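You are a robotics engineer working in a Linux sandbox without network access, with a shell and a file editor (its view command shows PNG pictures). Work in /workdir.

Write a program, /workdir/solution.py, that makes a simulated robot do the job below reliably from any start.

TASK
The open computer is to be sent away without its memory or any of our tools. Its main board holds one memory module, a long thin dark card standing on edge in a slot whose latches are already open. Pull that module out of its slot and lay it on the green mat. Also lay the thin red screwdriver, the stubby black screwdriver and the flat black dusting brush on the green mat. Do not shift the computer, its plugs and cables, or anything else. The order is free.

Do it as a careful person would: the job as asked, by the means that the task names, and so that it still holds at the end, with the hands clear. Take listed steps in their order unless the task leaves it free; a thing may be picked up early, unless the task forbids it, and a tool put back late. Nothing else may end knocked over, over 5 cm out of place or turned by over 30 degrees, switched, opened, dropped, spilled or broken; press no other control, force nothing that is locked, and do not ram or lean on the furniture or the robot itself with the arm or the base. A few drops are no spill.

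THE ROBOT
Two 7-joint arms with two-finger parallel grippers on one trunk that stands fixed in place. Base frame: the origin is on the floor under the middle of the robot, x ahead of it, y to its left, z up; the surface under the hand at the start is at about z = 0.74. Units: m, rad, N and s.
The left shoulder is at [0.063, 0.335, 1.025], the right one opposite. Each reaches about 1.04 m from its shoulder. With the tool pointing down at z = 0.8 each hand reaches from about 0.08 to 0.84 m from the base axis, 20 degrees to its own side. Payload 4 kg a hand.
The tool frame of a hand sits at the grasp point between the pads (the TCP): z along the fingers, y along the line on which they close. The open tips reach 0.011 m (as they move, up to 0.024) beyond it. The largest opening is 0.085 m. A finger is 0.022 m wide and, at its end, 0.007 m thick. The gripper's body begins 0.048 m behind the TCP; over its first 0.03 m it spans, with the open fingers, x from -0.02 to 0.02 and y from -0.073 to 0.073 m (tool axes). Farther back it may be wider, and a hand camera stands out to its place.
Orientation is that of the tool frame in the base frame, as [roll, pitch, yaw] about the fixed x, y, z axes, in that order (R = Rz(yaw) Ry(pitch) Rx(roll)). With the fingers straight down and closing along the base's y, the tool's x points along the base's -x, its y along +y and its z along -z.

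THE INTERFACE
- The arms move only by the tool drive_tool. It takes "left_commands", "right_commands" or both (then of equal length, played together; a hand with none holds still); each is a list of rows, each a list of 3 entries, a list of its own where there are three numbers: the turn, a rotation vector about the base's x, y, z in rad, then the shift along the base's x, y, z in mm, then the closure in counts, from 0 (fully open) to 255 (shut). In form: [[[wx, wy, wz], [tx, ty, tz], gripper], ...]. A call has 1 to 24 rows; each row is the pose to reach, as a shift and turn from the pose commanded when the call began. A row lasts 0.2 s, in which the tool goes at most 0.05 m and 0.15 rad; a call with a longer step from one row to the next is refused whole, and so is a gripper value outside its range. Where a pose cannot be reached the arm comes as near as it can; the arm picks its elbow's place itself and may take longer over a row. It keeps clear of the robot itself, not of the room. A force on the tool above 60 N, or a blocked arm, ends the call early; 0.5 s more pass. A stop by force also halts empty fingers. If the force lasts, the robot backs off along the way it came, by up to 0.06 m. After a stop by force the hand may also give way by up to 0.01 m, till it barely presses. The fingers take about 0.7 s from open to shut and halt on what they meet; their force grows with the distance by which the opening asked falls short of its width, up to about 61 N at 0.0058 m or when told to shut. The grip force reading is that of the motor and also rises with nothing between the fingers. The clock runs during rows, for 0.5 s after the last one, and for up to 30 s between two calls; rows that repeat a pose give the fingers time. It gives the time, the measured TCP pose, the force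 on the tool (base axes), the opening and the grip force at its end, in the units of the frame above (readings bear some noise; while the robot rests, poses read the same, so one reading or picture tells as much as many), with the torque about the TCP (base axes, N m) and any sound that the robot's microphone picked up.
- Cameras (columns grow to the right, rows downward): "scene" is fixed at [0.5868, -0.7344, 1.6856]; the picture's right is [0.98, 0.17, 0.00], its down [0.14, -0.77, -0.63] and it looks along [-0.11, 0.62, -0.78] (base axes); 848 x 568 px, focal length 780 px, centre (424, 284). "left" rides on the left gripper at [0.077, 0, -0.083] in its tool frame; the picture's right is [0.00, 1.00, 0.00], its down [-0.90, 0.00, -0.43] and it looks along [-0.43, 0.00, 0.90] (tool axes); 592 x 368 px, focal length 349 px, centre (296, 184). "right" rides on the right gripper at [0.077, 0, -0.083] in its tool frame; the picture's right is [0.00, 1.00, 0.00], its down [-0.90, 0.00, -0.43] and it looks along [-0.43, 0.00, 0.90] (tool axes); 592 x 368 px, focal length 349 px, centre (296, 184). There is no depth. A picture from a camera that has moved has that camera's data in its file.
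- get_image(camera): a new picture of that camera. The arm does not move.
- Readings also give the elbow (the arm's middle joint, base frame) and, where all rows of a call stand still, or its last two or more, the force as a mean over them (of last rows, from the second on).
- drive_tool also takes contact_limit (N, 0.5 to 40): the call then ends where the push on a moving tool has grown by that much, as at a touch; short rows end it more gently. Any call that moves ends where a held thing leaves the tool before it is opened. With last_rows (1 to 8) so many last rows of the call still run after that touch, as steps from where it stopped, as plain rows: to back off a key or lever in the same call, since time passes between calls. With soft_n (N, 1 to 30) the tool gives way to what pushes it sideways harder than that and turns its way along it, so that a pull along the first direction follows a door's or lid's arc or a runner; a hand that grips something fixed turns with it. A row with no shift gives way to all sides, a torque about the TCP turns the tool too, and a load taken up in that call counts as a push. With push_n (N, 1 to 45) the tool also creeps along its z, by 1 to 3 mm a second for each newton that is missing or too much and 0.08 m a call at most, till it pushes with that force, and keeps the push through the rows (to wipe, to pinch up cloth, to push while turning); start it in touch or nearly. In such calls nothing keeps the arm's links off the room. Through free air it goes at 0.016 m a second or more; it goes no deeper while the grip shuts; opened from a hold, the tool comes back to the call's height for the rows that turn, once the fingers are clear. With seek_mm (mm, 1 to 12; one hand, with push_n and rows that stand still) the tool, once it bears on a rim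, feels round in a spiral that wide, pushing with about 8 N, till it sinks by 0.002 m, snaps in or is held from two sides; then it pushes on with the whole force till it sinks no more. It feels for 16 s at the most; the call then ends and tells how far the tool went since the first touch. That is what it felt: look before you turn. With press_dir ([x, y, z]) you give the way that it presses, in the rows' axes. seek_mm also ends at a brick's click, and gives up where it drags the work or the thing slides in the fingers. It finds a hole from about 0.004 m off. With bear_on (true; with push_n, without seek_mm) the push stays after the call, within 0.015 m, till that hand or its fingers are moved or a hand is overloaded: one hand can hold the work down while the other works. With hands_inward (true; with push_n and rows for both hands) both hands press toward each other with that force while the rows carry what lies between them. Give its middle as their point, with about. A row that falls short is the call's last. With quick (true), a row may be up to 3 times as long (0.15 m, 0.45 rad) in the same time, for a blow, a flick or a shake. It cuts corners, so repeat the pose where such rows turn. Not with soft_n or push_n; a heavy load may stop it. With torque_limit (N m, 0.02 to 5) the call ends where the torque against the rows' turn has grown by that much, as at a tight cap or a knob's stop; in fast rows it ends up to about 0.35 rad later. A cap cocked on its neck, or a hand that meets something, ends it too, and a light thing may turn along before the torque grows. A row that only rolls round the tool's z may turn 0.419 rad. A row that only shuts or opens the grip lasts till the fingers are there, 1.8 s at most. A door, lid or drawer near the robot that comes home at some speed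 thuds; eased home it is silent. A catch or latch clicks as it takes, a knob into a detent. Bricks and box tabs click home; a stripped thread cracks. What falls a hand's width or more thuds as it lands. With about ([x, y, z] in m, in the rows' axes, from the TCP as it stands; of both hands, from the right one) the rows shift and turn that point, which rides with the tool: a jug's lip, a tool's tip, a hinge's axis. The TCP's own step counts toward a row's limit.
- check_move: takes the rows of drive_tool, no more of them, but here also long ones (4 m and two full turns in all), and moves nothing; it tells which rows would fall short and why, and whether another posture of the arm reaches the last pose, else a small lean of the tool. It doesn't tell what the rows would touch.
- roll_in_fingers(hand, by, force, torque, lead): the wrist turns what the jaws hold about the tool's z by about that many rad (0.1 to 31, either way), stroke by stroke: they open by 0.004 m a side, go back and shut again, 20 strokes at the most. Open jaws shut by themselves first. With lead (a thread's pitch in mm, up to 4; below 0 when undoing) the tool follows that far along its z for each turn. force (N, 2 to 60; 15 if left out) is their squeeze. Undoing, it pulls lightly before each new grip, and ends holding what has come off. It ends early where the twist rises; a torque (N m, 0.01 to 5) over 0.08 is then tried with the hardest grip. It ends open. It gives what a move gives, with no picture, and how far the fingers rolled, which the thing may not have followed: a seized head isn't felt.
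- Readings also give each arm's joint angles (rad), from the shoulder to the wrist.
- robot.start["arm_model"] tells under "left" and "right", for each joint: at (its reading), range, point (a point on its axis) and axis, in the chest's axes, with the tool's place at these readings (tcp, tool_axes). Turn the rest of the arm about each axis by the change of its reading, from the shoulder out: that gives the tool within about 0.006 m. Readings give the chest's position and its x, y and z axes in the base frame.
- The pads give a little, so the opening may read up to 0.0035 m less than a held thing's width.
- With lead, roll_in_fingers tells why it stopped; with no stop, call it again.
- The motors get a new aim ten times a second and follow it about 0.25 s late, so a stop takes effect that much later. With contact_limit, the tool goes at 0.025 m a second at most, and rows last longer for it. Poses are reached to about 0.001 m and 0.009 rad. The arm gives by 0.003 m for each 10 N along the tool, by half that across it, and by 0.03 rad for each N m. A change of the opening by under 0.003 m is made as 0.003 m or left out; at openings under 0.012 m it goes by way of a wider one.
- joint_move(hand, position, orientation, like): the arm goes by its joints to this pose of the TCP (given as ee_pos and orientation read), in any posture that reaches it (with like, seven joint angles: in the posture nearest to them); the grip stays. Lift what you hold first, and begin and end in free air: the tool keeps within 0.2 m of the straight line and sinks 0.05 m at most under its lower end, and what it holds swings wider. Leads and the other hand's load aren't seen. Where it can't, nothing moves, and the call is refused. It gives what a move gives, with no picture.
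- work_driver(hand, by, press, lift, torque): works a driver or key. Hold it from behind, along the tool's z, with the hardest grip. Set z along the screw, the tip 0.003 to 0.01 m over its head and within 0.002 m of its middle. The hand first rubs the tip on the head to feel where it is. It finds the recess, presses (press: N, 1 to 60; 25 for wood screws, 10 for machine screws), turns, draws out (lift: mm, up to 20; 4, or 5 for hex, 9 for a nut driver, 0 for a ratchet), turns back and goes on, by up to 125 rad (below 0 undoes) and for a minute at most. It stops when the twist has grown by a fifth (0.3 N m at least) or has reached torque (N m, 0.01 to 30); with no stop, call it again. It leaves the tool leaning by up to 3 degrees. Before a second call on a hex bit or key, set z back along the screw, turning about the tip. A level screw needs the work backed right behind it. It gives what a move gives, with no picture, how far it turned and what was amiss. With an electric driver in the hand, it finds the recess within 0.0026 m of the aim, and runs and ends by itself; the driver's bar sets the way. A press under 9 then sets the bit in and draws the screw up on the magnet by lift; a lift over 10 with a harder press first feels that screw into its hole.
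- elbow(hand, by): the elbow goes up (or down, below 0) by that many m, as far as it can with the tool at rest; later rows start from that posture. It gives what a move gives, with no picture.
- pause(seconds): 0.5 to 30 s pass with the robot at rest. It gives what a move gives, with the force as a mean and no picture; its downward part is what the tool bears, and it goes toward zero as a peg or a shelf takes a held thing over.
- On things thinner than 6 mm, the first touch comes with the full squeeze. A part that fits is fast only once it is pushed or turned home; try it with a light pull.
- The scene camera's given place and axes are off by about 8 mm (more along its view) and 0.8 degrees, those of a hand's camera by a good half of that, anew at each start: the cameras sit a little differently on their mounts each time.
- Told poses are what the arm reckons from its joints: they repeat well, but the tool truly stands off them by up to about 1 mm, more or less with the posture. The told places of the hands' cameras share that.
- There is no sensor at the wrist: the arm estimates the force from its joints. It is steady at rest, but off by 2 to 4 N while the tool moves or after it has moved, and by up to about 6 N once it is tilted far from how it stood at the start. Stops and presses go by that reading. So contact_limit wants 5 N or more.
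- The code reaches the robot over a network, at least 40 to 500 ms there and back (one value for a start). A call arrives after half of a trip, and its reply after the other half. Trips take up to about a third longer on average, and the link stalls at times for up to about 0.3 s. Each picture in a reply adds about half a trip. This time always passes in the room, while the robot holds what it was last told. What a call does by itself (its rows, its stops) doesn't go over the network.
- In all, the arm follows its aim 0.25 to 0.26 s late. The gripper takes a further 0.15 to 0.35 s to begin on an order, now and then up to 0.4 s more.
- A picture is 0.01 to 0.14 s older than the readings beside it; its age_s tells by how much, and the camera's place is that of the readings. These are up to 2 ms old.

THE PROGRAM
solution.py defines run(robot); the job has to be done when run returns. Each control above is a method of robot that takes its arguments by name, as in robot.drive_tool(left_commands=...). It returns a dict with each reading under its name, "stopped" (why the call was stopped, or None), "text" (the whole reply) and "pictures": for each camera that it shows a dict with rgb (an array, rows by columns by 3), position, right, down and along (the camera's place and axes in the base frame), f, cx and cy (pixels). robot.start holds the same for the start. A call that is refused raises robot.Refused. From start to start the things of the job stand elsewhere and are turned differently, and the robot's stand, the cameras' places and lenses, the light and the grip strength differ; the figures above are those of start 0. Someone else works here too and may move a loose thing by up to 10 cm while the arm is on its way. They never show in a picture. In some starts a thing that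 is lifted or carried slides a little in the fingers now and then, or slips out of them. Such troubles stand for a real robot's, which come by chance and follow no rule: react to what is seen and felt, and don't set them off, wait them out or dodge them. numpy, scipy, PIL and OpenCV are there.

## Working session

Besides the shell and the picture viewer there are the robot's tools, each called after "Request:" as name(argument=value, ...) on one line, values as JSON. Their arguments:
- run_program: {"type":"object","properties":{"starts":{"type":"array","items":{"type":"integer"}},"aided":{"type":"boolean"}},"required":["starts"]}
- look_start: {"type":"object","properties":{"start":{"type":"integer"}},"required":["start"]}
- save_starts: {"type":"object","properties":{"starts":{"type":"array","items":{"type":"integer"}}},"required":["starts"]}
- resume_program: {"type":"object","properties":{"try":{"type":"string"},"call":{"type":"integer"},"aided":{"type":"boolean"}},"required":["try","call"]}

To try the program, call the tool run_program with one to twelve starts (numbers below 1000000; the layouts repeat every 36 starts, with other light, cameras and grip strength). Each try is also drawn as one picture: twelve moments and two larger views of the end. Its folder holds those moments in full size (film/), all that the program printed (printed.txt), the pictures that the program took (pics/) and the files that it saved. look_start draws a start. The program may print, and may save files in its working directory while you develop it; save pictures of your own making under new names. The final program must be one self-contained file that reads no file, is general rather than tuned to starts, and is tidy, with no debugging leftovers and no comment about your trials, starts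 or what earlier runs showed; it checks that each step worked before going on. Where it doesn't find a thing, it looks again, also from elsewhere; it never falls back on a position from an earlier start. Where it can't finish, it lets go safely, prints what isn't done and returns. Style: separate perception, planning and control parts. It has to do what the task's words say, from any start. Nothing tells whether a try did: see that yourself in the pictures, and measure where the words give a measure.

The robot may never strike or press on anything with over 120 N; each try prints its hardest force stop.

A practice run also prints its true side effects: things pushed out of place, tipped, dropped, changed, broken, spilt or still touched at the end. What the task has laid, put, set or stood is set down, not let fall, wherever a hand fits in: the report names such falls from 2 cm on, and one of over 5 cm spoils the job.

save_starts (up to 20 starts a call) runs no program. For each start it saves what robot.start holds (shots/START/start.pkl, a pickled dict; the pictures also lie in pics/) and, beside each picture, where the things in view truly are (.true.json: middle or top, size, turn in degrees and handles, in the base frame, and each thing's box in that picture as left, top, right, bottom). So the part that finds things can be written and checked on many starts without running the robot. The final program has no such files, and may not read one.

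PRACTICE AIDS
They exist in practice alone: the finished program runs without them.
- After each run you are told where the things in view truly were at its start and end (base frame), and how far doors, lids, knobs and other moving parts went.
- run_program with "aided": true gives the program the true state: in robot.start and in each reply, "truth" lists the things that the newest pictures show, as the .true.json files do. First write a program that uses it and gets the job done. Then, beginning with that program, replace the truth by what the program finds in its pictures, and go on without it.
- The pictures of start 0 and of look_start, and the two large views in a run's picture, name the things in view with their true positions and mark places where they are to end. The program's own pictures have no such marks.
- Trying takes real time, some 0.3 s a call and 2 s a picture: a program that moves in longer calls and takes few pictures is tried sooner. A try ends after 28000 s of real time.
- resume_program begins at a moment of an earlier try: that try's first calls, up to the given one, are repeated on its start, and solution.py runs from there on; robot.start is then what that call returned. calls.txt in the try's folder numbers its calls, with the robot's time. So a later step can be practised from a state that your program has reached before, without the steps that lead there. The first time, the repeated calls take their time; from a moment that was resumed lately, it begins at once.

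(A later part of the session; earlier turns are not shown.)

```bash
cd /workdir && ls && ls runs | tail -5 && cat dev/mk && wc -l src/* && cat src/00_head.py src/10_camera.py
```

```text
all.py
dev
pics
runs
shots
solution.py
src
src_v1
src_v2
start0
025_start161
025_start162
025_start163
025_start180
025_start181
#!/bin/bash
cd /workdir
case $1 in
 final) cat src/*.py > solution.py;;
 res) cat src/*.py dev/spy.py dev/resume.py > solution.py;;
 spy) cat src/*.py dev/spy.py > solution.py;;
 *) cat src/*.py dev/spy.py > solution.py; echo "DROP=($1,)" >> solution.py; cat dev/slip.py >> solution.py;;
esac
python -c "import solution"
  156 src/00_head.py
  168 src/10_camera.py
  136 src/20_maps.py
  266 src/30_find.py
  264 src/40_plan.py
  124 src/50_arm.py
  227 src/60_job.py
 1341 total
"""Take the memory module and three tools out of an open computer and lay them on the green mat.

Perception calibrates the hand cameras, maps the bench by stereo and fits the things' shapes to the
pictures.  Planning picks an arm, a grasp and a free place on the mat.  Control carries that out with
guarded moves and checks each step.  Units are m, rad and N, in the robot's base frame.
"""
import functools
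import heapq
import itertools
from collections import namedtuple
from contextlib import contextmanager, suppress

import cv2
import numpy as np
from numpy.linalg import norm
from scipy import fft, ndimage, optimize
from scipy.spatial.transform import Rotation

# ======================================================================
# Geometry of the robot and of the things
# ======================================================================

UP = np.array([0.0, 0.0, 1.0])
BENCH_Z = 0.74
LOW_Z, WIRES_Z, TOP_Z = 0.79, 0.85, 0.945  # the most that things lying about, loose wires and the computer rise to
BENCH_AREA = ((0.12, 1.05), (-0.66, 0.70))
UPPER_ARM, FOREARM, WRIST_TO_TCP = 0.421, 0.314, 0.3095
FULL_OPENING = 0.085
CAMERA_AT = np.array([0.077, 0.0, -0.083])
CAMERA_AXES = np.column_stack([(0, 1, 0), (-0.9028, 0, -0.43), (-0.43, 0, 0.9028)])
HAND_BOXES = [((-0.040, 0.040), (-0.028, 0.028), (-0.300, -0.078)),
              ((-0.024, 0.024), (-0.045, 0.045), (-0.300, -0.078)),
              ((-0.066, -0.040), (-0.022, 0.022), (-0.125, -0.072)),
              ((0.040, 0.106), (-0.022, 0.022), (-0.120, -0.070)),
              ((0.040, 0.104), (-0.048, 0.048), (-0.170, -0.120))]


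def unit(vectors):
    return vectors / np.maximum(norm(vectors, axis=-1, keepdims=True), 1e-12)


def turn(vector):
    return Rotation.from_rotvec(np.array(vector, float)).as_matrix()


def wrap(angle):
    return (angle + np.pi) % (2 * np.pi) - np.pi


def bearing(vector):
    return np.arctan2(vector[..., 1], vector[..., 0])


def level(heading):
    return np.array([np.cos(heading), np.sin(heading), 0.0])


class Pose(namedtuple("Pose", "position axes")):
    """A frame.  A thing's axes run along it, across its width and through its thickness."""

    def out(self, points):
        return self.position + points @ self.axes.T

    def into(self, points):
        return (points - self.position) @ self.axes

    def shifted(self, by):
        return Pose(self.position + by, self.axes)

    def at_height(self, z):
        return self.shifted((z - self.position[2]) * UP)


def hand_axes(heading, pitch=0.0, roll=0.0):
    """Tool axes: fingers down and the camera towards the heading, then rolled about x and pitched about y."""
    return turn(heading * UP) @ np.diag([1.0, -1.0, -1.0]) @ turn((roll, 0, 0)) @ turn((0, pitch, 0))


def tip_reach(opening):
    """How far the fingertips stand out beyond the grasp point at this opening."""
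    return np.sqrt(0.0572 ** 2 - (opening / 2 - 0.0055) ** 2) - 0.0328


def finger_boxes(opening):
    """Both fingers with their links, as (x, y, z) ranges in the tool frame."""
    half, tip = opening / 2, tip_reach(opening)
    one = [((-0.011, 0.011), (half, half + 0.007), (tip - 0.038, tip)),
           ((-0.009, 0.009), (half, half + 0.013), (tip - 0.038, tip - 0.005)),
           ((-0.018, 0.018), (half, half + 0.024), (tip - 0.055, tip - 0.038)),
           ((-0.019, 0.019), (half, half + 0.036), (tip - 0.065, tip - 0.046)),
           ((-0.020, 0.020), (half, min(half + 0.052, 0.073)), (tip - 0.075, tip - 0.058)),
           ((-0.020, 0.020), (0.0, 0.073), (-0.080, -0.048))]
    return one + [(x, (-y[1], -y[0]), z) for x, y, z in one]


ALL_TINTS = [(15, 35, 15), (-100, 100, 0), (-50, -50, 100)]
Patch = namedtuple("Patch", "start end darkness sides", defaults=[(-1, 1)])


class Shape:
    """A long thing, in mm: its half width along its length, where and how wide it is gripped, and its looks.

    A patch is a stretch of it with a visible border; its sides are given as shares of the half width.
    Its darkness runs from 1 (always darker than its surroundings) over 0 (either way) to -1 (always
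    lighter), when the colour channels are mixed by the tint and capped at the lightest.
    """

    def __init__(self, name, profile, thickness, grips, patches, tints=ALL_TINTS, lightest=np.inf):
        self.name = name
        self.stations, self.half_widths = np.array(profile, float).T / 1000
        self.round = thickness is None
        self.thickness = 2 * self.half_widths.max() if self.round else thickness / 1000
        self.grips = np.array(grips, float) / 1000
        self.patches = patches
        self.tints, self.lightest = np.array(tints, np.float32), lightest

    def half_width(self, station):
        return np.interp(station, self.stations, self.half_widths)

    def half_thickness(self, station):
        return self.half_width(station) if self.round else np.full_like(station, self.thickness / 2)

    def holds(self, points, margin):
        """Which points, given in the thing's frame, lie in it."""
        along, across, through = np.abs(points[:, 0]), np.abs(points[:, 1]), np.abs(points[:, 2])
        return ((along < self.stations[-1] + margin) & (across < self.half_width(points[:, 0]) + margin)
                & (through < self.half_thickness(points[:, 0]) + margin))

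    def body(self, spacing=0.005):
        """Points that fill the thing, in its own frame."""
        along = np.arange(self.stations[0], self.stations[-1] + spacing / 2, spacing)
        shares = np.linspace(-1, 1, 3 + int(2 * self.half_widths.max() / spacing))
        return np.concatenate([np.column_stack([along, a * self.half_width(along), b * self.half_thickness(along)])
                               for a in shares for b in (-1, 1)])


STUBBY = Shape("stubby black screwdriver",
               [(-47.5, 3), (-46.6, 8), (-44.8, 12.5), (-41.8, 16), (-38.5, 17.5), (-26, 17.2), (-15, 16.2), (-6, 12.8),
                (-2.5, 12.7), (2.5, 13.9), (4.5, 12.3), (5.8, 7), (5.9, 3.1), (43.5, 3.1), (47.5, 1)],
               None, [(-26, 35), (-32, 35), (-20, 35)],
               [Patch(-47.5, 5.8, 0.05), Patch(5.9, 33, -0.3), Patch(33, 47.5, 0.4)])
RED = Shape("thin red screwdriver",  # its handle looks alike from both ends, so either end may bear the shaft
            [(-69, 1.3), (-26.3, 1.5), (-26.2, 4.1), (-18, 5.5), (0, 6), (18, 5.5), (26.2, 4.1), (26.3, 1.5),
             (69, 1.3)],
            None, [(0, 12), (7, 12), (-7, 12), (14, 12), (-14, 12)], [Patch(-26.2, 26.2, 1)],
            tints=[(-10, 10, 0), (0, -10, 10)], lightest=-0.6)
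BRUSH = Shape("dusting brush",
              [(-77, 4.5), (-12, 6.2), (15.5, 13.2), (18.9, 12), (19.1, 14.5), (77, 14.8)],
              8, [(30, 30), (4, 22), (-26, 12), (-42, 12)], [Patch(-77, 18.9, 0.4), Patch(19.1, 43, -0.4), Patch(43, 72.5, 0.4)])
MODULE = Shape("memory module", [(-66.5, 15), (66.5, 15)],
               3.2, [(offset, 30) for offset in (0, 12, -12, 24, -24, 40, -40, 50, -50, 64, -64, 71, -71)],
               [Patch(-66.5, 66.5, 0), Patch(-64.3, 64.3, -0.7, (0.73, 1))]
               + [Patch(chip - 5.2, chip + 5.2, 0.6 * (chip < 0), (-0.59, 0.23))  # a white label may cover four chips
                  for chip in (-55.9, -41.7, -27.5, -13.3, 13.3, 27.5, 41.7, 55.9)])


# ======================================================================
# Perception: cameras and stereo
# ======================================================================

class View:
    """One picture with its camera's pose, corrected for how the camera sits on its mount."""

    def __init__(self, picture, opening, mount=np.zeros(6)):
        self.rgb = np.ascontiguousarray(picture["rgb"], dtype=np.uint8)
        self.size = self.rgb.shape[1::-1]
        self.f = float(picture["f"])
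        self.K = np.array([[self.f, 0, picture["cx"] - 0.5], [0, self.f, picture["cy"] - 0.5], [0, 0, 1]])
        self.told_position = np.array(picture["position"], float)
        told = np.column_stack([picture["right"], picture["down"], picture["along"]])
        self.told_axes = Rotation.from_matrix(told).as_matrix()
        self.opening = opening
        self.hidden_below = np.zeros(self.rgb.shape[:2], np.float32)
        self.set_mount(mount)

    def tone(self):
        """The picture with its shadows lifted and its grain smoothed."""
        return cv2.GaussianBlur(cv2.LUT(self.rgb, np.linspace(0, 1, 256, dtype=np.float32) ** 0.6), (0, 0), 0.7)

    def grey(self):
        return self.tone().mean(axis=2)

    def set_mount(self, mount):
        self.position = self.told_position + self.told_axes @ mount[:3]
        self.axes = self.told_axes @ turn(mount[3:])
        self.clear = self._clear_of_fingers(mount)

    def _clear_of_fingers(self, mount):
        """Mask of the pixels that the hand's own fingers leave free."""
        mask = np.ones(self.rgb.shape[:2], np.uint8)
        origin, axes = CAMERA_AT + CAMERA_AXES @ mount[:3], CAMERA_AXES @ turn(mount[3:])
        margin = 0.002 if mount.any() else 0.008
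        for box in finger_boxes(self.opening):
            corners = np.array(list(itertools.product(*[(lo - margin, hi + margin) for lo, hi in box])))
            pixels = (corners - origin) @ axes @ self.K.T
            pixels = pixels[:, :2] / np.maximum(pixels[:, 2:], 0.01)
            cv2.fillConvexPoly(mask, cv2.convexHull(pixels.astype(np.int32)), 0)
        return mask

    def project(self, points):
        pixels = (points - self.position) @ (self.axes @ self.K.T)
        return pixels[..., :2] / np.maximum(pixels[..., 2:], 1e-3)

    def rays(self, pixels):
        pixels = np.asarray(pixels, float)
        ones = np.ones(pixels.shape[:-1] + (1,))
        return unit(np.concatenate([pixels, ones], axis=-1) @ (self.axes @ np.linalg.inv(self.K)).T)

    def at_height(self, pixels, z):
        """Where the rays through these pixels meet the height z."""
        rays = self.rays(pixels)
        return self.position + rays * ((z - self.position[2]) / np.minimum(rays[..., 2], -0.05))[..., None]

    def from_level(self, z):
        """Homography from (x, y) on the level z to pixels."""
        plane = np.column_stack([(1, 0, 0), (0, 1, 0), np.array([0, 0, z]) - self.position])
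        return self.K @ self.axes.T @ plane

    def sees(self, points):
        pixels = self.project(points)
        return ((sample(self.clear, pixels, cv2.INTER_NEAREST) > 0)
                & (sample(self.hidden_below, pixels, cv2.INTER_NEAREST) < points[..., 2]))


def sample(image, pixels, mode=cv2.INTER_LINEAR):
    """The image's values at an array of pixel positions; zero outside it."""
    flat = np.clip(pixels, -9, 9000).astype(np.float32).reshape(-1, 2)
    padded = np.concatenate([flat, np.zeros((256 - len(flat) % 256, 2), np.float32)])
    values = cv2.remap(image, padded.reshape(-1, 256, 2), None, mode)
    return values.reshape((-1,) + image.shape[2:])[:len(flat)].reshape(pixels.shape[:-1] + image.shape[2:])


def match_features(views):
    """Feature matches between all pairs of views, as view numbers and rays in the cameras' own axes."""
    sift = cv2.SIFT_create(1500, contrastThreshold=0.015, enable_precise_upscale=True)
    found = []
    for view in views:
        keys, codes = sift.detectAndCompute((255 * view.grey()).astype(np.uint8), view.clear)
        pixels = np.array([key.pt + (1,) for key in keys]).reshape(-1, 3)
        found.append((unit(pixels @ np.linalg.inv(view.K).T), codes))
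    pairs, rays = [], []
    for i, j in itertools.combinations(range(len(views)), 2):
        if min(len(found[i][0]), len(found[j][0])) < 2:
            continue
        for best, second in cv2.BFMatcher().knnMatch(found[i][1], found[j][1], k=2):
            if best.distance < 0.72 * second.distance:
                pairs.append((i, j))
                rays.append((found[i][0][best.queryIdx], found[j][0][best.trainIdx]))
    return np.array(pairs, int).reshape(-1, 2), np.array(rays).reshape(-1, 2, 3)


def calibrate_mount(views):
    """Shift and turn of a hand camera on its mount that make matched rays meet; None if unsure."""
    pairs, own_rays = match_features(views)
    positions = np.array([view.told_position for view in views])[pairs]
    axes = np.array([view.told_axes for view in views])[pairs]

    def misses(mount):
        origins = positions + axes @ mount[:3]
        rays = np.einsum("nkij,nkj->nki", axes, own_rays @ turn(mount[3:]).T)
        base = origins[:, 1] - origins[:, 0]
        spread = np.sqrt((np.cross(base[:, None], rays) ** 2).sum(axis=(1, 2))) + 1e-9
        return views[0].f * (base * np.cross(rays[:, 0], rays[:, 1])).sum(axis=1) / spread

    mount = np.zeros(6)
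    for tolerance in (6.0, 2.0, 0.8, 0.4):
        good = np.abs(misses(mount)) < 4 * tolerance
        if good.sum() < 80:
            return None
        mount = optimize.least_squares(lambda m: np.concatenate([misses(m)[good], 30 * m]), mount,
                                       loss="cauchy", f_scale=tolerance, x_scale=0.01).x
    return mount


def sweep_heights(view, views, levels):
    """For each pixel of a view, the height at which two of the other views look most like it.

    The height is 0 where the view shows a blank surface, and NaN where no match is found.
    """
    def mean(image):
        return cv2.blur(image, (7, 7))

    def apart(other):
        aims = [one.at_height(one.K[:2, 2], levels.mean()) for one in (view, other)]
        return norm(other.position - view.position) + norm(aims[1] - aims[0])

    others = [(other, other.grey()) for other in sorted(views, key=apart)[1:8]]
    own = view.grey()
    own_mean = mean(own)
    own_spread = np.maximum(mean(own * own) - own_mean ** 2, 0)
    likeness = np.zeros(own.shape + levels.shape, np.float16)
    for k, z in enumerate(levels):
        to_level = np.linalg.inv(view.from_level(z))
        first = second = 0
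        for other, picture in others:
            warp = other.from_level(z) @ to_level
            grey = cv2.warpPerspective(picture, warp, view.size, flags=cv2.INTER_LINEAR | cv2.WARP_INVERSE_MAP)
            seen = cv2.warpPerspective(other.clear, warp, view.size, flags=cv2.INTER_NEAREST | cv2.WARP_INVERSE_MAP)
            grey_mean = mean(grey)
            spread = np.maximum(mean(grey * grey) - grey_mean ** 2, 0)
            shared = mean(grey * own) - grey_mean * own_mean
            match = cv2.erode(seen, np.ones((7, 7), np.uint8)) * 2 * shared / (spread + own_spread + 4e-5)
            first, second = np.maximum(first, match), np.maximum(second, np.minimum(first, match))
        likeness[..., k] = (first + second) / 2
    best = np.clip(likeness.argmax(axis=2), 1, len(levels) - 2)
    below, peak, above = cv2.split(np.take_along_axis(likeness, best[..., None] + (-1, 0, 1), 2).astype(np.float32))
    between = 0.5 * (above - below) / np.maximum(2 * peak - above - below, 1e-6)
    sure = (peak > 0.65) & (peak >= np.maximum(above, below)) & (view.clear > 0)
    unsure = np.where(own_spread < 2e-4, 0, np.nan)
    return np.where(sure, levels[best] + between * (levels[1] - levels[0]), unsure).astype(np.float32)


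def agreed_points(views, heights, tolerance):
    """The points above the bench on which the height maps of at least three views agree."""
    cloud = []
    for view, height in zip(views, heights):
        rows, columns = np.nonzero(height > BENCH_Z + 0.003)
        points = view.at_height(np.column_stack([columns, rows]), height[rows, columns])
        votes = sum(np.abs(sample(h, v.project(points), cv2.INTER_NEAREST) - points[:, 2]) < tolerance
                    for v, h in zip(views, heights))
        cloud.append(points[votes >= 3].astype(np.float32))
    return np.concatenate(cloud)
```

```bash
cd /workdir && cat src/20_maps.py src/30_find.py
```

```text
# ======================================================================
# Perception: the bench and the mat
# ======================================================================

class Grid:
    """Square cells over a piece of the bench; rows run along y and columns along x."""

    def __init__(self, area, cell):
        self.origin, self.cell = np.array([area[0][0], area[1][0]]), cell
        self.size = tuple(int((high - low) / cell) + 1 for low, high in area)
        self.shape = self.size[::-1]
        self.to_level = np.array([[cell, 0, self.origin[0]], [0, cell, self.origin[1]], [0, 0, 1]])

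    def cells(self, points):
        columns, rows = np.moveaxis(np.rint((points[..., :2] - self.origin) / self.cell).astype(int), -1, 0)
        return np.clip(rows, 0, self.shape[0] - 1), np.clip(columns, 0, self.shape[1] - 1)

    def points(self, rows, columns, z):
        x, y = self.origin[0] + self.cell * columns, self.origin[1] + self.cell * rows
        return np.stack([x, y, z + np.zeros_like(x)], axis=-1)

    def rectify(self, view, image, z):
        """One of a view's images as it would look from straight above if all lay at the height z."""
        return cv2.warpPerspective(image, view.from_level(z) @ self.to_level, self.size,
                                   flags=cv2.INTER_LINEAR | cv2.WARP_INVERSE_MAP)


class Relief:
    """The surfaces that stereo has found on the bench, as a point cloud."""
    GRID = Grid(BENCH_AREA, 0.002)

    def __init__(self):
        self.cloud = np.zeros((0, 3), np.float32)

    def update(self, views, step):
        """Add what these views show, drop what they look through, and mark in them what the relief hides."""
        levels = np.arange(BENCH_Z - 3 * step, TOP_Z + 2 * step, step)
        measured = [sweep_heights(view, views, levels) for view in views]
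        outdated = sum(v.sees(self.cloud) & (sample(h, v.project(self.cloud), cv2.INTER_NEAREST) < self.cloud[:, 2] + step)
                       for v, h in zip(views, measured)) >= 3
        self.cloud = without_strays(np.concatenate([self.cloud[~outdated], agreed_points(views, measured, step)]))
        self.shade(views)

    def shade(self, views):
        heights = self.heights()
        for view, z in itertools.product(views, np.arange(BENCH_Z + 0.04, TOP_Z, 0.005)):
            ahead = cv2.warpPerspective(heights, view.from_level(z) @ self.GRID.to_level, view.size)
            view.hidden_below[ahead > z] = z - 0.04

    def remove(self, shape, pose):
        self.cloud = self.cloud[~shape.holds(pose.into(self.cloud), 0.005)]

    def heights(self):
        tops = np.full(self.GRID.shape, BENCH_Z, np.float32)
        np.maximum.at(tops, self.GRID.cells(self.cloud), self.cloud[:, 2])
        return ndimage.grey_closing(tops, size=3)

    def solid_heights(self):
        """The heights without the loose wires, which the cameras see under from either side."""
        tops = self.heights()
        floors = tops.copy()
        np.minimum.at(floors, self.GRID.cells(self.cloud), self.cloud[:, 2])
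        hollow = ndimage.binary_closing(tops - floors > 0.05, iterations=2) & (tops < WIRES_Z)
        return np.where(hollow, ndimage.minimum_filter(floors, 5), tops)

    def ground(self, point):
        """The spot of the relief under a point."""
        around = point + 0.003 * (np.indices((15, 15, 1)).T - 7)
        return np.append(point[:2], np.median(self.heights()[self.GRID.cells(around)]))


def without_strays(cloud, cell=0.003):
    """The cloud within the bench's area, without detached clumps; the higher one floats, the larger it has to be."""
    (x_low, x_high), (y_low, y_high) = BENCH_AREA
    cloud = cloud[((cloud[:, :2] > (x_low, y_low)) & (cloud[:, :2] < (x_high, y_high))).all(axis=1)]
    if not len(cloud):
        return cloud
    index = ((cloud - cloud.min(axis=0)) / cell).astype(np.int16)
    filled = np.zeros(index.max(axis=0) + 1, bool)
    filled[tuple(index.T)] = True
    clumps = ndimage.label(filled, np.ones((3, 3, 3)))[0]
    sizes = np.bincount(clumps[filled])[clumps[tuple(index.T)]]
    return cloud[sizes > 20 + 600 * (cloud[:, 2] - BENCH_Z)]


def greenness(view):
    red, green, blue = cv2.split(view.tone())
    return (((green - red) > 0.13 * green + 0.01) & (green > blue)).astype(np.float32)


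class Mat:
    """The green mat: its extent, its bare spots, and the largest free circle that it had at first."""
    GRID = Grid(BENCH_AREA, 0.002)
    TOP = BENCH_Z + 0.002

    def __init__(self):
        self.bare = np.zeros(self.GRID.shape, bool)
        self.extent = np.zeros(self.GRID.shape, np.uint8)
        self.middle, self.radius = np.zeros(3), 0.0

    def update(self, views):
        masks = [(view.clear * (view.hidden_below < self.TOP)).astype(np.float32) for view in views]
        seen = sum(self.GRID.rectify(view, mask, self.TOP) for view, mask in zip(views, masks))
        green = sum(self.GRID.rectify(view, greenness(view) * mask, self.TOP) for view, mask in zip(views, masks))
        self.bare = np.where(seen > 1.5, green > 0.6 * seen, self.bare)
        patches, count = ndimage.label(ndimage.binary_opening(self.bare, iterations=2))
        if count:
            rows, columns = np.nonzero(patches == 1 + np.bincount(patches.ravel())[1:].argmax())
            cv2.fillConvexPoly(self.extent, cv2.convexHull(np.column_stack([columns, rows]).astype(np.int32)), 1)
        room = self.room()
        if room.max() > self.radius:
            self.middle = self.GRID.points(*np.nonzero(room > 0.9 * room.max()), self.TOP).mean(axis=0)
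            self.radius = room.max()

    def cover(self, shape, pose):
        self.bare[self.GRID.cells(pose.out(shape.body(0.002)))] = False

    def room(self):
        """How far each spot is from the mat's edge and from what lies on it."""
        return ndimage.distance_transform_edt(self.bare & (self.extent > 0)) * self.GRID.cell

    def margin(self, points):
        """How far points lie inside the free middle part of the mat."""
        return 0.8 * self.radius - np.abs(points - self.middle)[..., :2].max(axis=-1)

    def lies_under(self, points):
        return bool(self.extent[self.GRID.cells(points)].all())

    def bears(self, shape, pose):
        """Whether the thing lies flat and wholly on the mat, in its free middle part."""
        body = pose.out(shape.body())
        top = pose.position[2] + shape.thickness / 2 if shape.round else body[:, 2].max()
        flat = top < self.TOP + shape.thickness + 0.008
        return flat and self.lies_under(body) and self.margin(pose.position) > -0.02


# ======================================================================
# Perception: finding the things
# ======================================================================

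Sighting = namedtuple("Sighting", "score pose")


def ranked(sightings):
    return sorted(sightings, key=lambda sighting: -sighting.score)


def area_around(point, radius):
    return tuple((middle - radius, middle + radius) for middle in point[:2])


def place_stencil(grid, levels, maps_at, spots, weights, turns, count):
    """The level poses at which weighted spots gather the most from some kinds of maps, the best first.

    Spots are complex numbers x + iy.  For each kind, maps_at gives a stack of maps, one for each level asked;
    weights has the spots' weights, and turns how often these go round in the complex plane as the stencil does.
    """
    radius = int(np.abs(spots).max() / grid.cell + 1)
    size = [fft.next_fast_len(n + radius) for n in grid.shape]
    best, best_z, best_yaw = np.zeros((3,) + grid.shape, np.float32)
    for some in np.array_split(levels, 1 + len(levels) * best.size // 600_000):
        spectra = fft.fft2(np.asarray(maps_at(grid, some), np.complex64), size)
        for yaw in np.linspace(0, 2 * np.pi, 4 * radius, endpoint=False):
            spin = np.exp(1j * yaw)
            cells = np.round(spots * spin / grid.cell)
            product = 0
            for spectrum, weight, times in zip(spectra, weights, turns):
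                stencil = np.zeros(size, np.complex64)
                np.add.at(stencil, (cells.imag.astype(int), cells.real.astype(int)), weight * spin ** times)
                product += spectrum * fft.fft2(stencil).conj()
            gathered = fft.ifft2(product).real[:, :grid.shape[0], :grid.shape[1]]
            most = gathered.max(axis=0)
            better = most > best
            best[better], best_z[better], best_yaw[better] = most[better], some[gathered[:, better].argmax(axis=0)], yaw
    rows, columns = np.nonzero((best == ndimage.maximum_filter(best, 9)) & (best > 0.05))
    return [Sighting(best[cell], Pose(grid.points(*cell, best_z[cell]), turn(best_yaw[cell] * UP)))
            for cell in sorted(zip(rows, columns), key=lambda cell: -best[cell])[:count]]


def edge_terms(view, shade, points, ahead, aside):
    """The direction of an edge at each point and its doubled direction, which is the same from either side.

    Both are complex numbers in the axes of the two steps, and near size 1 as the edge gets distinct.
    """
    first, second = (sample(shade, view.project(points + step)) - sample(shade, view.project(points - step))
                     for step in (ahead, aside))
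    contrasts = np.moveaxis(first + 1j * second, -1, 0)
    size = np.sqrt(sum(np.abs(contrasts) ** 2)) + 1e-6
    return np.array([contrasts[0], sum(contrasts ** 2) / size]) / (size + 1)


class Outline:
    """Finds a lying thing by the borders of its patches in one or more views."""

    def __init__(self, shape, views):
        self.shape, self.views = shape, views
        self.shades = [np.minimum(view.tone() @ shape.tints.T, shape.lightest) for view in views]
        self.spots, self.normals, darkness = map(np.concatenate, zip(*map(self.border, shape.patches)))
        doubled = self.normals ** 2
        grain = np.average(doubled.real, weights=1.001 - np.abs(darkness))  # taken out, or any stripes would fit
        self.weights = np.array([darkness, (1 - np.abs(darkness)) * (1 - grain / doubled) / (1 - grain ** 2)])
        along, across = self.spots.real, self.spots.imag
        self.depths = shape.half_thickness(along)
        if shape.round:
            self.depths = np.sqrt(np.maximum(self.depths ** 2 - across ** 2, 0))
            self.tapers = (self.depths < 0.0005) * self.normals.real / (self.normals.imag + 1e-9)
        self.on_top = shape.holds(np.column_stack([along, across, 0 * along]), -0.0005) & (not shape.round)

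    def border(self, patch):
        """Spots round a patch and their outward directions, as complex numbers, and the patch's darkness."""
        along = np.linspace(patch.start, patch.end, 200) / 1000
        near, far = (along + 1j * side * self.shape.half_width(along) for side in patch.sides)
        loop = np.concatenate([near, far[::-1], near[:1]])
        way = np.concatenate([[0], np.cumsum(np.abs(np.diff(loop)))])
        marks = np.arange(0.001, way[-1] - 0.001, 0.0025)
        tangents = np.interp(marks + 0.0005, way, loop) - np.interp(marks - 0.0005, way, loop)
        return np.interp(marks, way, loop), -1j * tangents / np.abs(tangents), np.full(len(marks), patch.darkness)

    def edges(self, view, positions, axes):
        """The borders as a view sees them in each of several poses: points, outward and sideways directions."""
        along, across, through = np.moveaxis(axes[:, None], -1, 0)
        if self.shape.round:
            sight = (positions - view.position)[:, None]
            across = unit(np.cross(along, sight))
            through = np.cross(along, across)
            grazing = self.spots.imag + self.tapers * ((sight * along).sum(axis=-1) + self.spots.real)
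            lean = np.clip(-grazing / (sight * through).sum(axis=-1), -0.85, 0.85)[..., None]
            across = np.sqrt(1 - lean ** 2) * across + lean * through
        offsets, outward, sideways = (flat.real[:, None] * along + flat.imag[:, None] * across
                                      for flat in (self.spots, self.normals, 1j * self.normals))
        points = positions[:, None] + offsets
        upper = self.on_top | (((points - view.position) * outward).sum(axis=-1) > 0)
        return points + np.where(upper, self.depths, -self.depths)[..., None] * through, outward, sideways

    def scores(self, positions, axes, gap):
        """For each pose, how well the views show its borders, up to 1."""
        total, seen = np.zeros((2, len(positions), len(self.spots)))
        probes = Pose(positions[0], axes[0]).out(self.shape.body(0.015))
        for view, shade in zip(self.views, self.shades):
            if view.sees(probes).any():
                points, outward, sideways = self.edges(view, positions, axes)
                step = max(gap, norm(positions[0] - view.position) / view.f)
                terms = edge_terms(view, shade, points, step * outward, step * sideways)
                visible = view.sees(points)
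                total += visible * (terms * self.weights[:, None].conj()).real.sum(axis=0)
                seen += visible
        return (total / np.maximum(seen, min(len(self.views), 2.5))).mean(axis=1)

    def score(self, pose):
        return self.scores(pose.position[None], pose.axes[None], 0.0012)[0]

    def refine(self, pose, free=(1, 1, 1, 1, 1, 1)):
        """The best fit near a pose; free tells which of x, y, depth, heading, slope and roll may change."""
        swing, roll = 1 / np.abs(self.spots).max(), 0 if self.shape.round else 50
        sight = unit(sum(unit(pose.position - view.position) * (0.01 + view.sees(pose.position)) for view in self.views))
        shifts = np.array([(1, 0, 0), (0, 1, 0), sight])
        random = np.random.default_rng(0)
        for flat, deep in np.geomspace((0.003, 0.005), (0.0001, 0.0008), 20):
            steps = random.normal(size=(24, 6)) * (flat, flat, deep, flat * swing, deep * swing, deep * roll) * free
            steps = np.concatenate([np.zeros((1, 6)), steps, -steps])
            hinges = np.array([UP, unit(np.cross(UP, pose.axes[:, 0])), pose.axes[:, 0]])

            def moved(by):
                return Pose(pose.position + by[..., :3] @ shifts, turn(by[..., 3:] @ hinges) @ pose.axes)

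            positions, axes = moved(steps)
            off_level = np.minimum(np.abs(axes[:, 2, :2]), 0.2).sum(axis=1)
            scores = self.scores(positions, axes, max(flat, 0.001)) - 0.15 * off_level
            pose = moved(steps[np.argsort(-scores)[:5]].mean(axis=0))
        return Sighting(self.score(pose), pose)

    def confirms(self, pose):
        """Whether the thing lies in this pose, going by the part of it that the first view can see."""
        fit = self.refine(pose, free=(1, 1, 0, 1, 0, 0))
        visible = self.views[0].sees(self.edges(self.views[0], pose.position[None], pose.axes[None])[0]).mean()
        shift = pose.into(fit.pose.position)
        return visible < 0.2 or (fit.score > 0.35 * visible and abs(shift[0]) < 0.008 and abs(shift[1]) < 0.004)

    def edge_maps(self, grid, levels):
        """Both edge terms over a grid at each level, averaged over the views."""
        total = np.zeros((len(levels),) + grid.shape + (4,), np.float32)
        seen = np.zeros(total.shape[:3], np.float32)
        for view, shade in zip(self.views, self.shades):
            points = view.at_height(np.indices(view.size).T, levels.mean())
            terms = edge_terms(view, cv2.GaussianBlur(shade, (0, 0), 1.2), points, *grid.cell * np.eye(3)[:2])
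            parts = cv2.merge([*terms.real, *terms.imag])
            for k, z in enumerate(levels):
                visible = grid.rectify(view, view.clear * (view.hidden_below < z), z)
                cv2.accumulate(grid.rectify(view, parts, z), total[k], visible)
                seen[k] += visible
        return np.moveaxis(total[..., :2] + 1j * total[..., 2:], -1, 0) / np.maximum(seen, 3)

    def search(self, area, count=8):
        """The likeliest places of the thing in an area, the best first; a flat thing may lean to either side."""
        levels = np.arange(BENCH_Z + self.shape.thickness / 2, TOP_Z - 0.015, 0.007)
        weights = self.weights * [self.normals, self.normals ** 2] / len(self.spots)
        starts = []
        for rolls in [(0,)] if self.shape.round else [(0,), (-0.8, 0.8)]:
            spots = self.spots.real + 1j * np.cos(rolls[0]) * self.spots.imag
            rough = place_stencil(Grid(area, 0.003), levels, self.edge_maps, spots, weights, (1, 2), count // len(rolls))
            starts += [Pose(pose.position, pose.axes @ turn((roll, 0, 0))) for _, pose in rough for roll in rolls]
        return ranked(map(self.refine, starts))


def standing_modules(cloud, views, area, count=6):
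    """Memory modules on edge, the likeliest first: thin level ridges a little above the bench."""
    def tops_at(grid, levels):
        tops = np.zeros(grid.shape)
        np.maximum.at(tops, grid.cells(cloud), cloud[:, 2])
        return [[np.abs(tops - z) < 0.003 for z in levels]]

    levels = np.arange(BENCH_Z + 0.039, BENCH_Z + 0.08, 0.003)
    line = np.linspace(*MODULE.stations, 45)
    spots = np.concatenate([line, line + 0.009j, line - 0.009j])
    weights = np.repeat([1, -0.6, -0.6], len(line)) / len(line)
    rough = place_stencil(Grid(area, 0.003), levels, tops_at, spots, [weights], [0], count)
    return ranked(fit_module(cloud, views, found.pose) for found in rough)


def fit_module(cloud, views, edge):
    """A standing module from a rough pose of its top edge, which cloud and pictures both have to bear out."""
    cloud = cloud[norm(cloud - edge.position, axis=1) < 0.15]
    for _ in range(2):
        ridge = fit_ridge(cloud, edge)
        clarity, edge = fit_light_line(views, ridge.pose)
    upright = edge.axes @ turn((np.pi / 2, 0, 0))
    return Sighting((clarity * ridge.score) ** 2, Pose(edge.position - MODULE.half_widths[0] * UP, upright))


def fit_ridge(cloud, edge):
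    """Draw a level edge onto a row of points near it; the score tells how well the row has the module's length."""
    def fits(offset, slope):
        on_line = np.abs(across - offset - slope * along) < 0.003
        filled = np.minimum(np.histogram(along[on_line], bins)[0] / 6, 1)
        return ndimage.correlate1d(filled, np.repeat([-0.04, 1 / 67, -0.04], [6, 67, 6]), mode="constant")

    bins, score = np.arange(-0.12, 0.12, 0.002), 0.0
    for _ in range(2):
        points = edge.into(cloud)
        along, across, up = points[(np.abs(points[:, 1:]) < (0.012, 0.004)).all(axis=1)].T
        offset, slope = max(itertools.product(np.linspace(-0.005, 0.005, 7), np.linspace(-0.05, 0.05, 5)),
                            key=lambda line: fits(*line).max())
        middle = bins[fits(offset, slope).argmax()] + 0.001
        row = (np.abs(across - offset - slope * along) < 0.004) & (np.abs(along - middle) < MODULE.stations[-1])
        if row.sum() > 30:
            slope, offset = np.polyfit(along[row], across[row], 1)
            score = fits(offset, slope).max()
            edge = Pose(edge.out(np.array([middle, offset + slope * middle, np.median(up[row])])),
                        edge.axes @ turn(slope * UP))
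    return Sighting(score, edge)


def fit_light_line(views, edge):
    """Shift and turn an edge onto the fine light or blue-green line that the views show along it."""
    stations = np.linspace(*MODULE.stations, 100)
    offsets, slopes, along = np.meshgrid(np.arange(-0.009, 0.009, 0.00025), np.linspace(-0.04, 0.04, 17), stations,
                                         indexing="ij")
    points = edge.out(np.stack([along, offsets + slopes * along, 0 * along], axis=-1))
    seen = np.array([view.sees(edge.position + stations[:, None] * edge.axes[:, 0]) for view in views])
    shares = seen / np.maximum(seen.sum(axis=0), 3)
    strips = sum(share[:, None] * sample(view.tone(), view.project(points)) for view, share in zip(views, shares))
    strips = strips @ np.transpose([(0.33, 0.33, 0.33), (-1, 1, 1)])
    lighter = np.maximum(strips[8:-8] - np.maximum(strips[:-16], strips[16:]), 0).max(axis=-1)
    scores = (lighter / (lighter + 0.01)).mean(axis=-1)
    best = np.unravel_index(scores.argmax(), scores.shape) + (0,)
    return Sighting(scores.max(), Pose(edge.position + offsets[8:-8][best] * edge.axes[:, 1],
                                       edge.axes @ turn(slopes[best] * UP)))


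class Bench:
    """All that the cameras have found out: the relief, the mat and where the things were last seen."""
    SURE, LIKELY, WORTH_A_LOOK = 0.45, 0.4, 0.3

    def __init__(self):
        self.relief, self.mat = Relief(), Mat()
        self.first_views = []
        self.first_seen, self.last_seen = {}, {}

    def note(self, shape, pose):
        self.first_seen.setdefault(shape, pose)
        self.last_seen[shape] = pose

    def find(self, shape, views, area, least):
        """Poses in which the views show the thing with at least this score, the likeliest first."""
        found = standing_modules(self.relief.cloud, views, area) if shape is MODULE else []
        if shape is not MODULE or shape in self.first_seen:
            found += [one for one in Outline(shape, views).search(area)
                      if one.score > least and not self.is_other(shape, one, views)]
        return [one.pose for one in ranked(found) if one.score > least]

    def is_other(self, shape, sighting, views):
        """Whether another of the things fits a sighting better, or a look-alike has lain there all along."""
        score, pose = sighting
        for other, place in self.last_seen.items():
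            spine = place.into(pose.at_height(place.position[2]).out(shape.body() * (1, 0, 0)))
            overlaps = other is not shape and other.holds(spine, 0.003).mean() > 0.45
            if overlaps and Outline(other, views).refine(place).score > score:
                return True
        elsewhere = norm(pose.position - self.first_seen.get(shape, pose).position) > 0.02
        return elsewhere and Outline(shape, self.first_views).score(pose) > 0.6 * score
```

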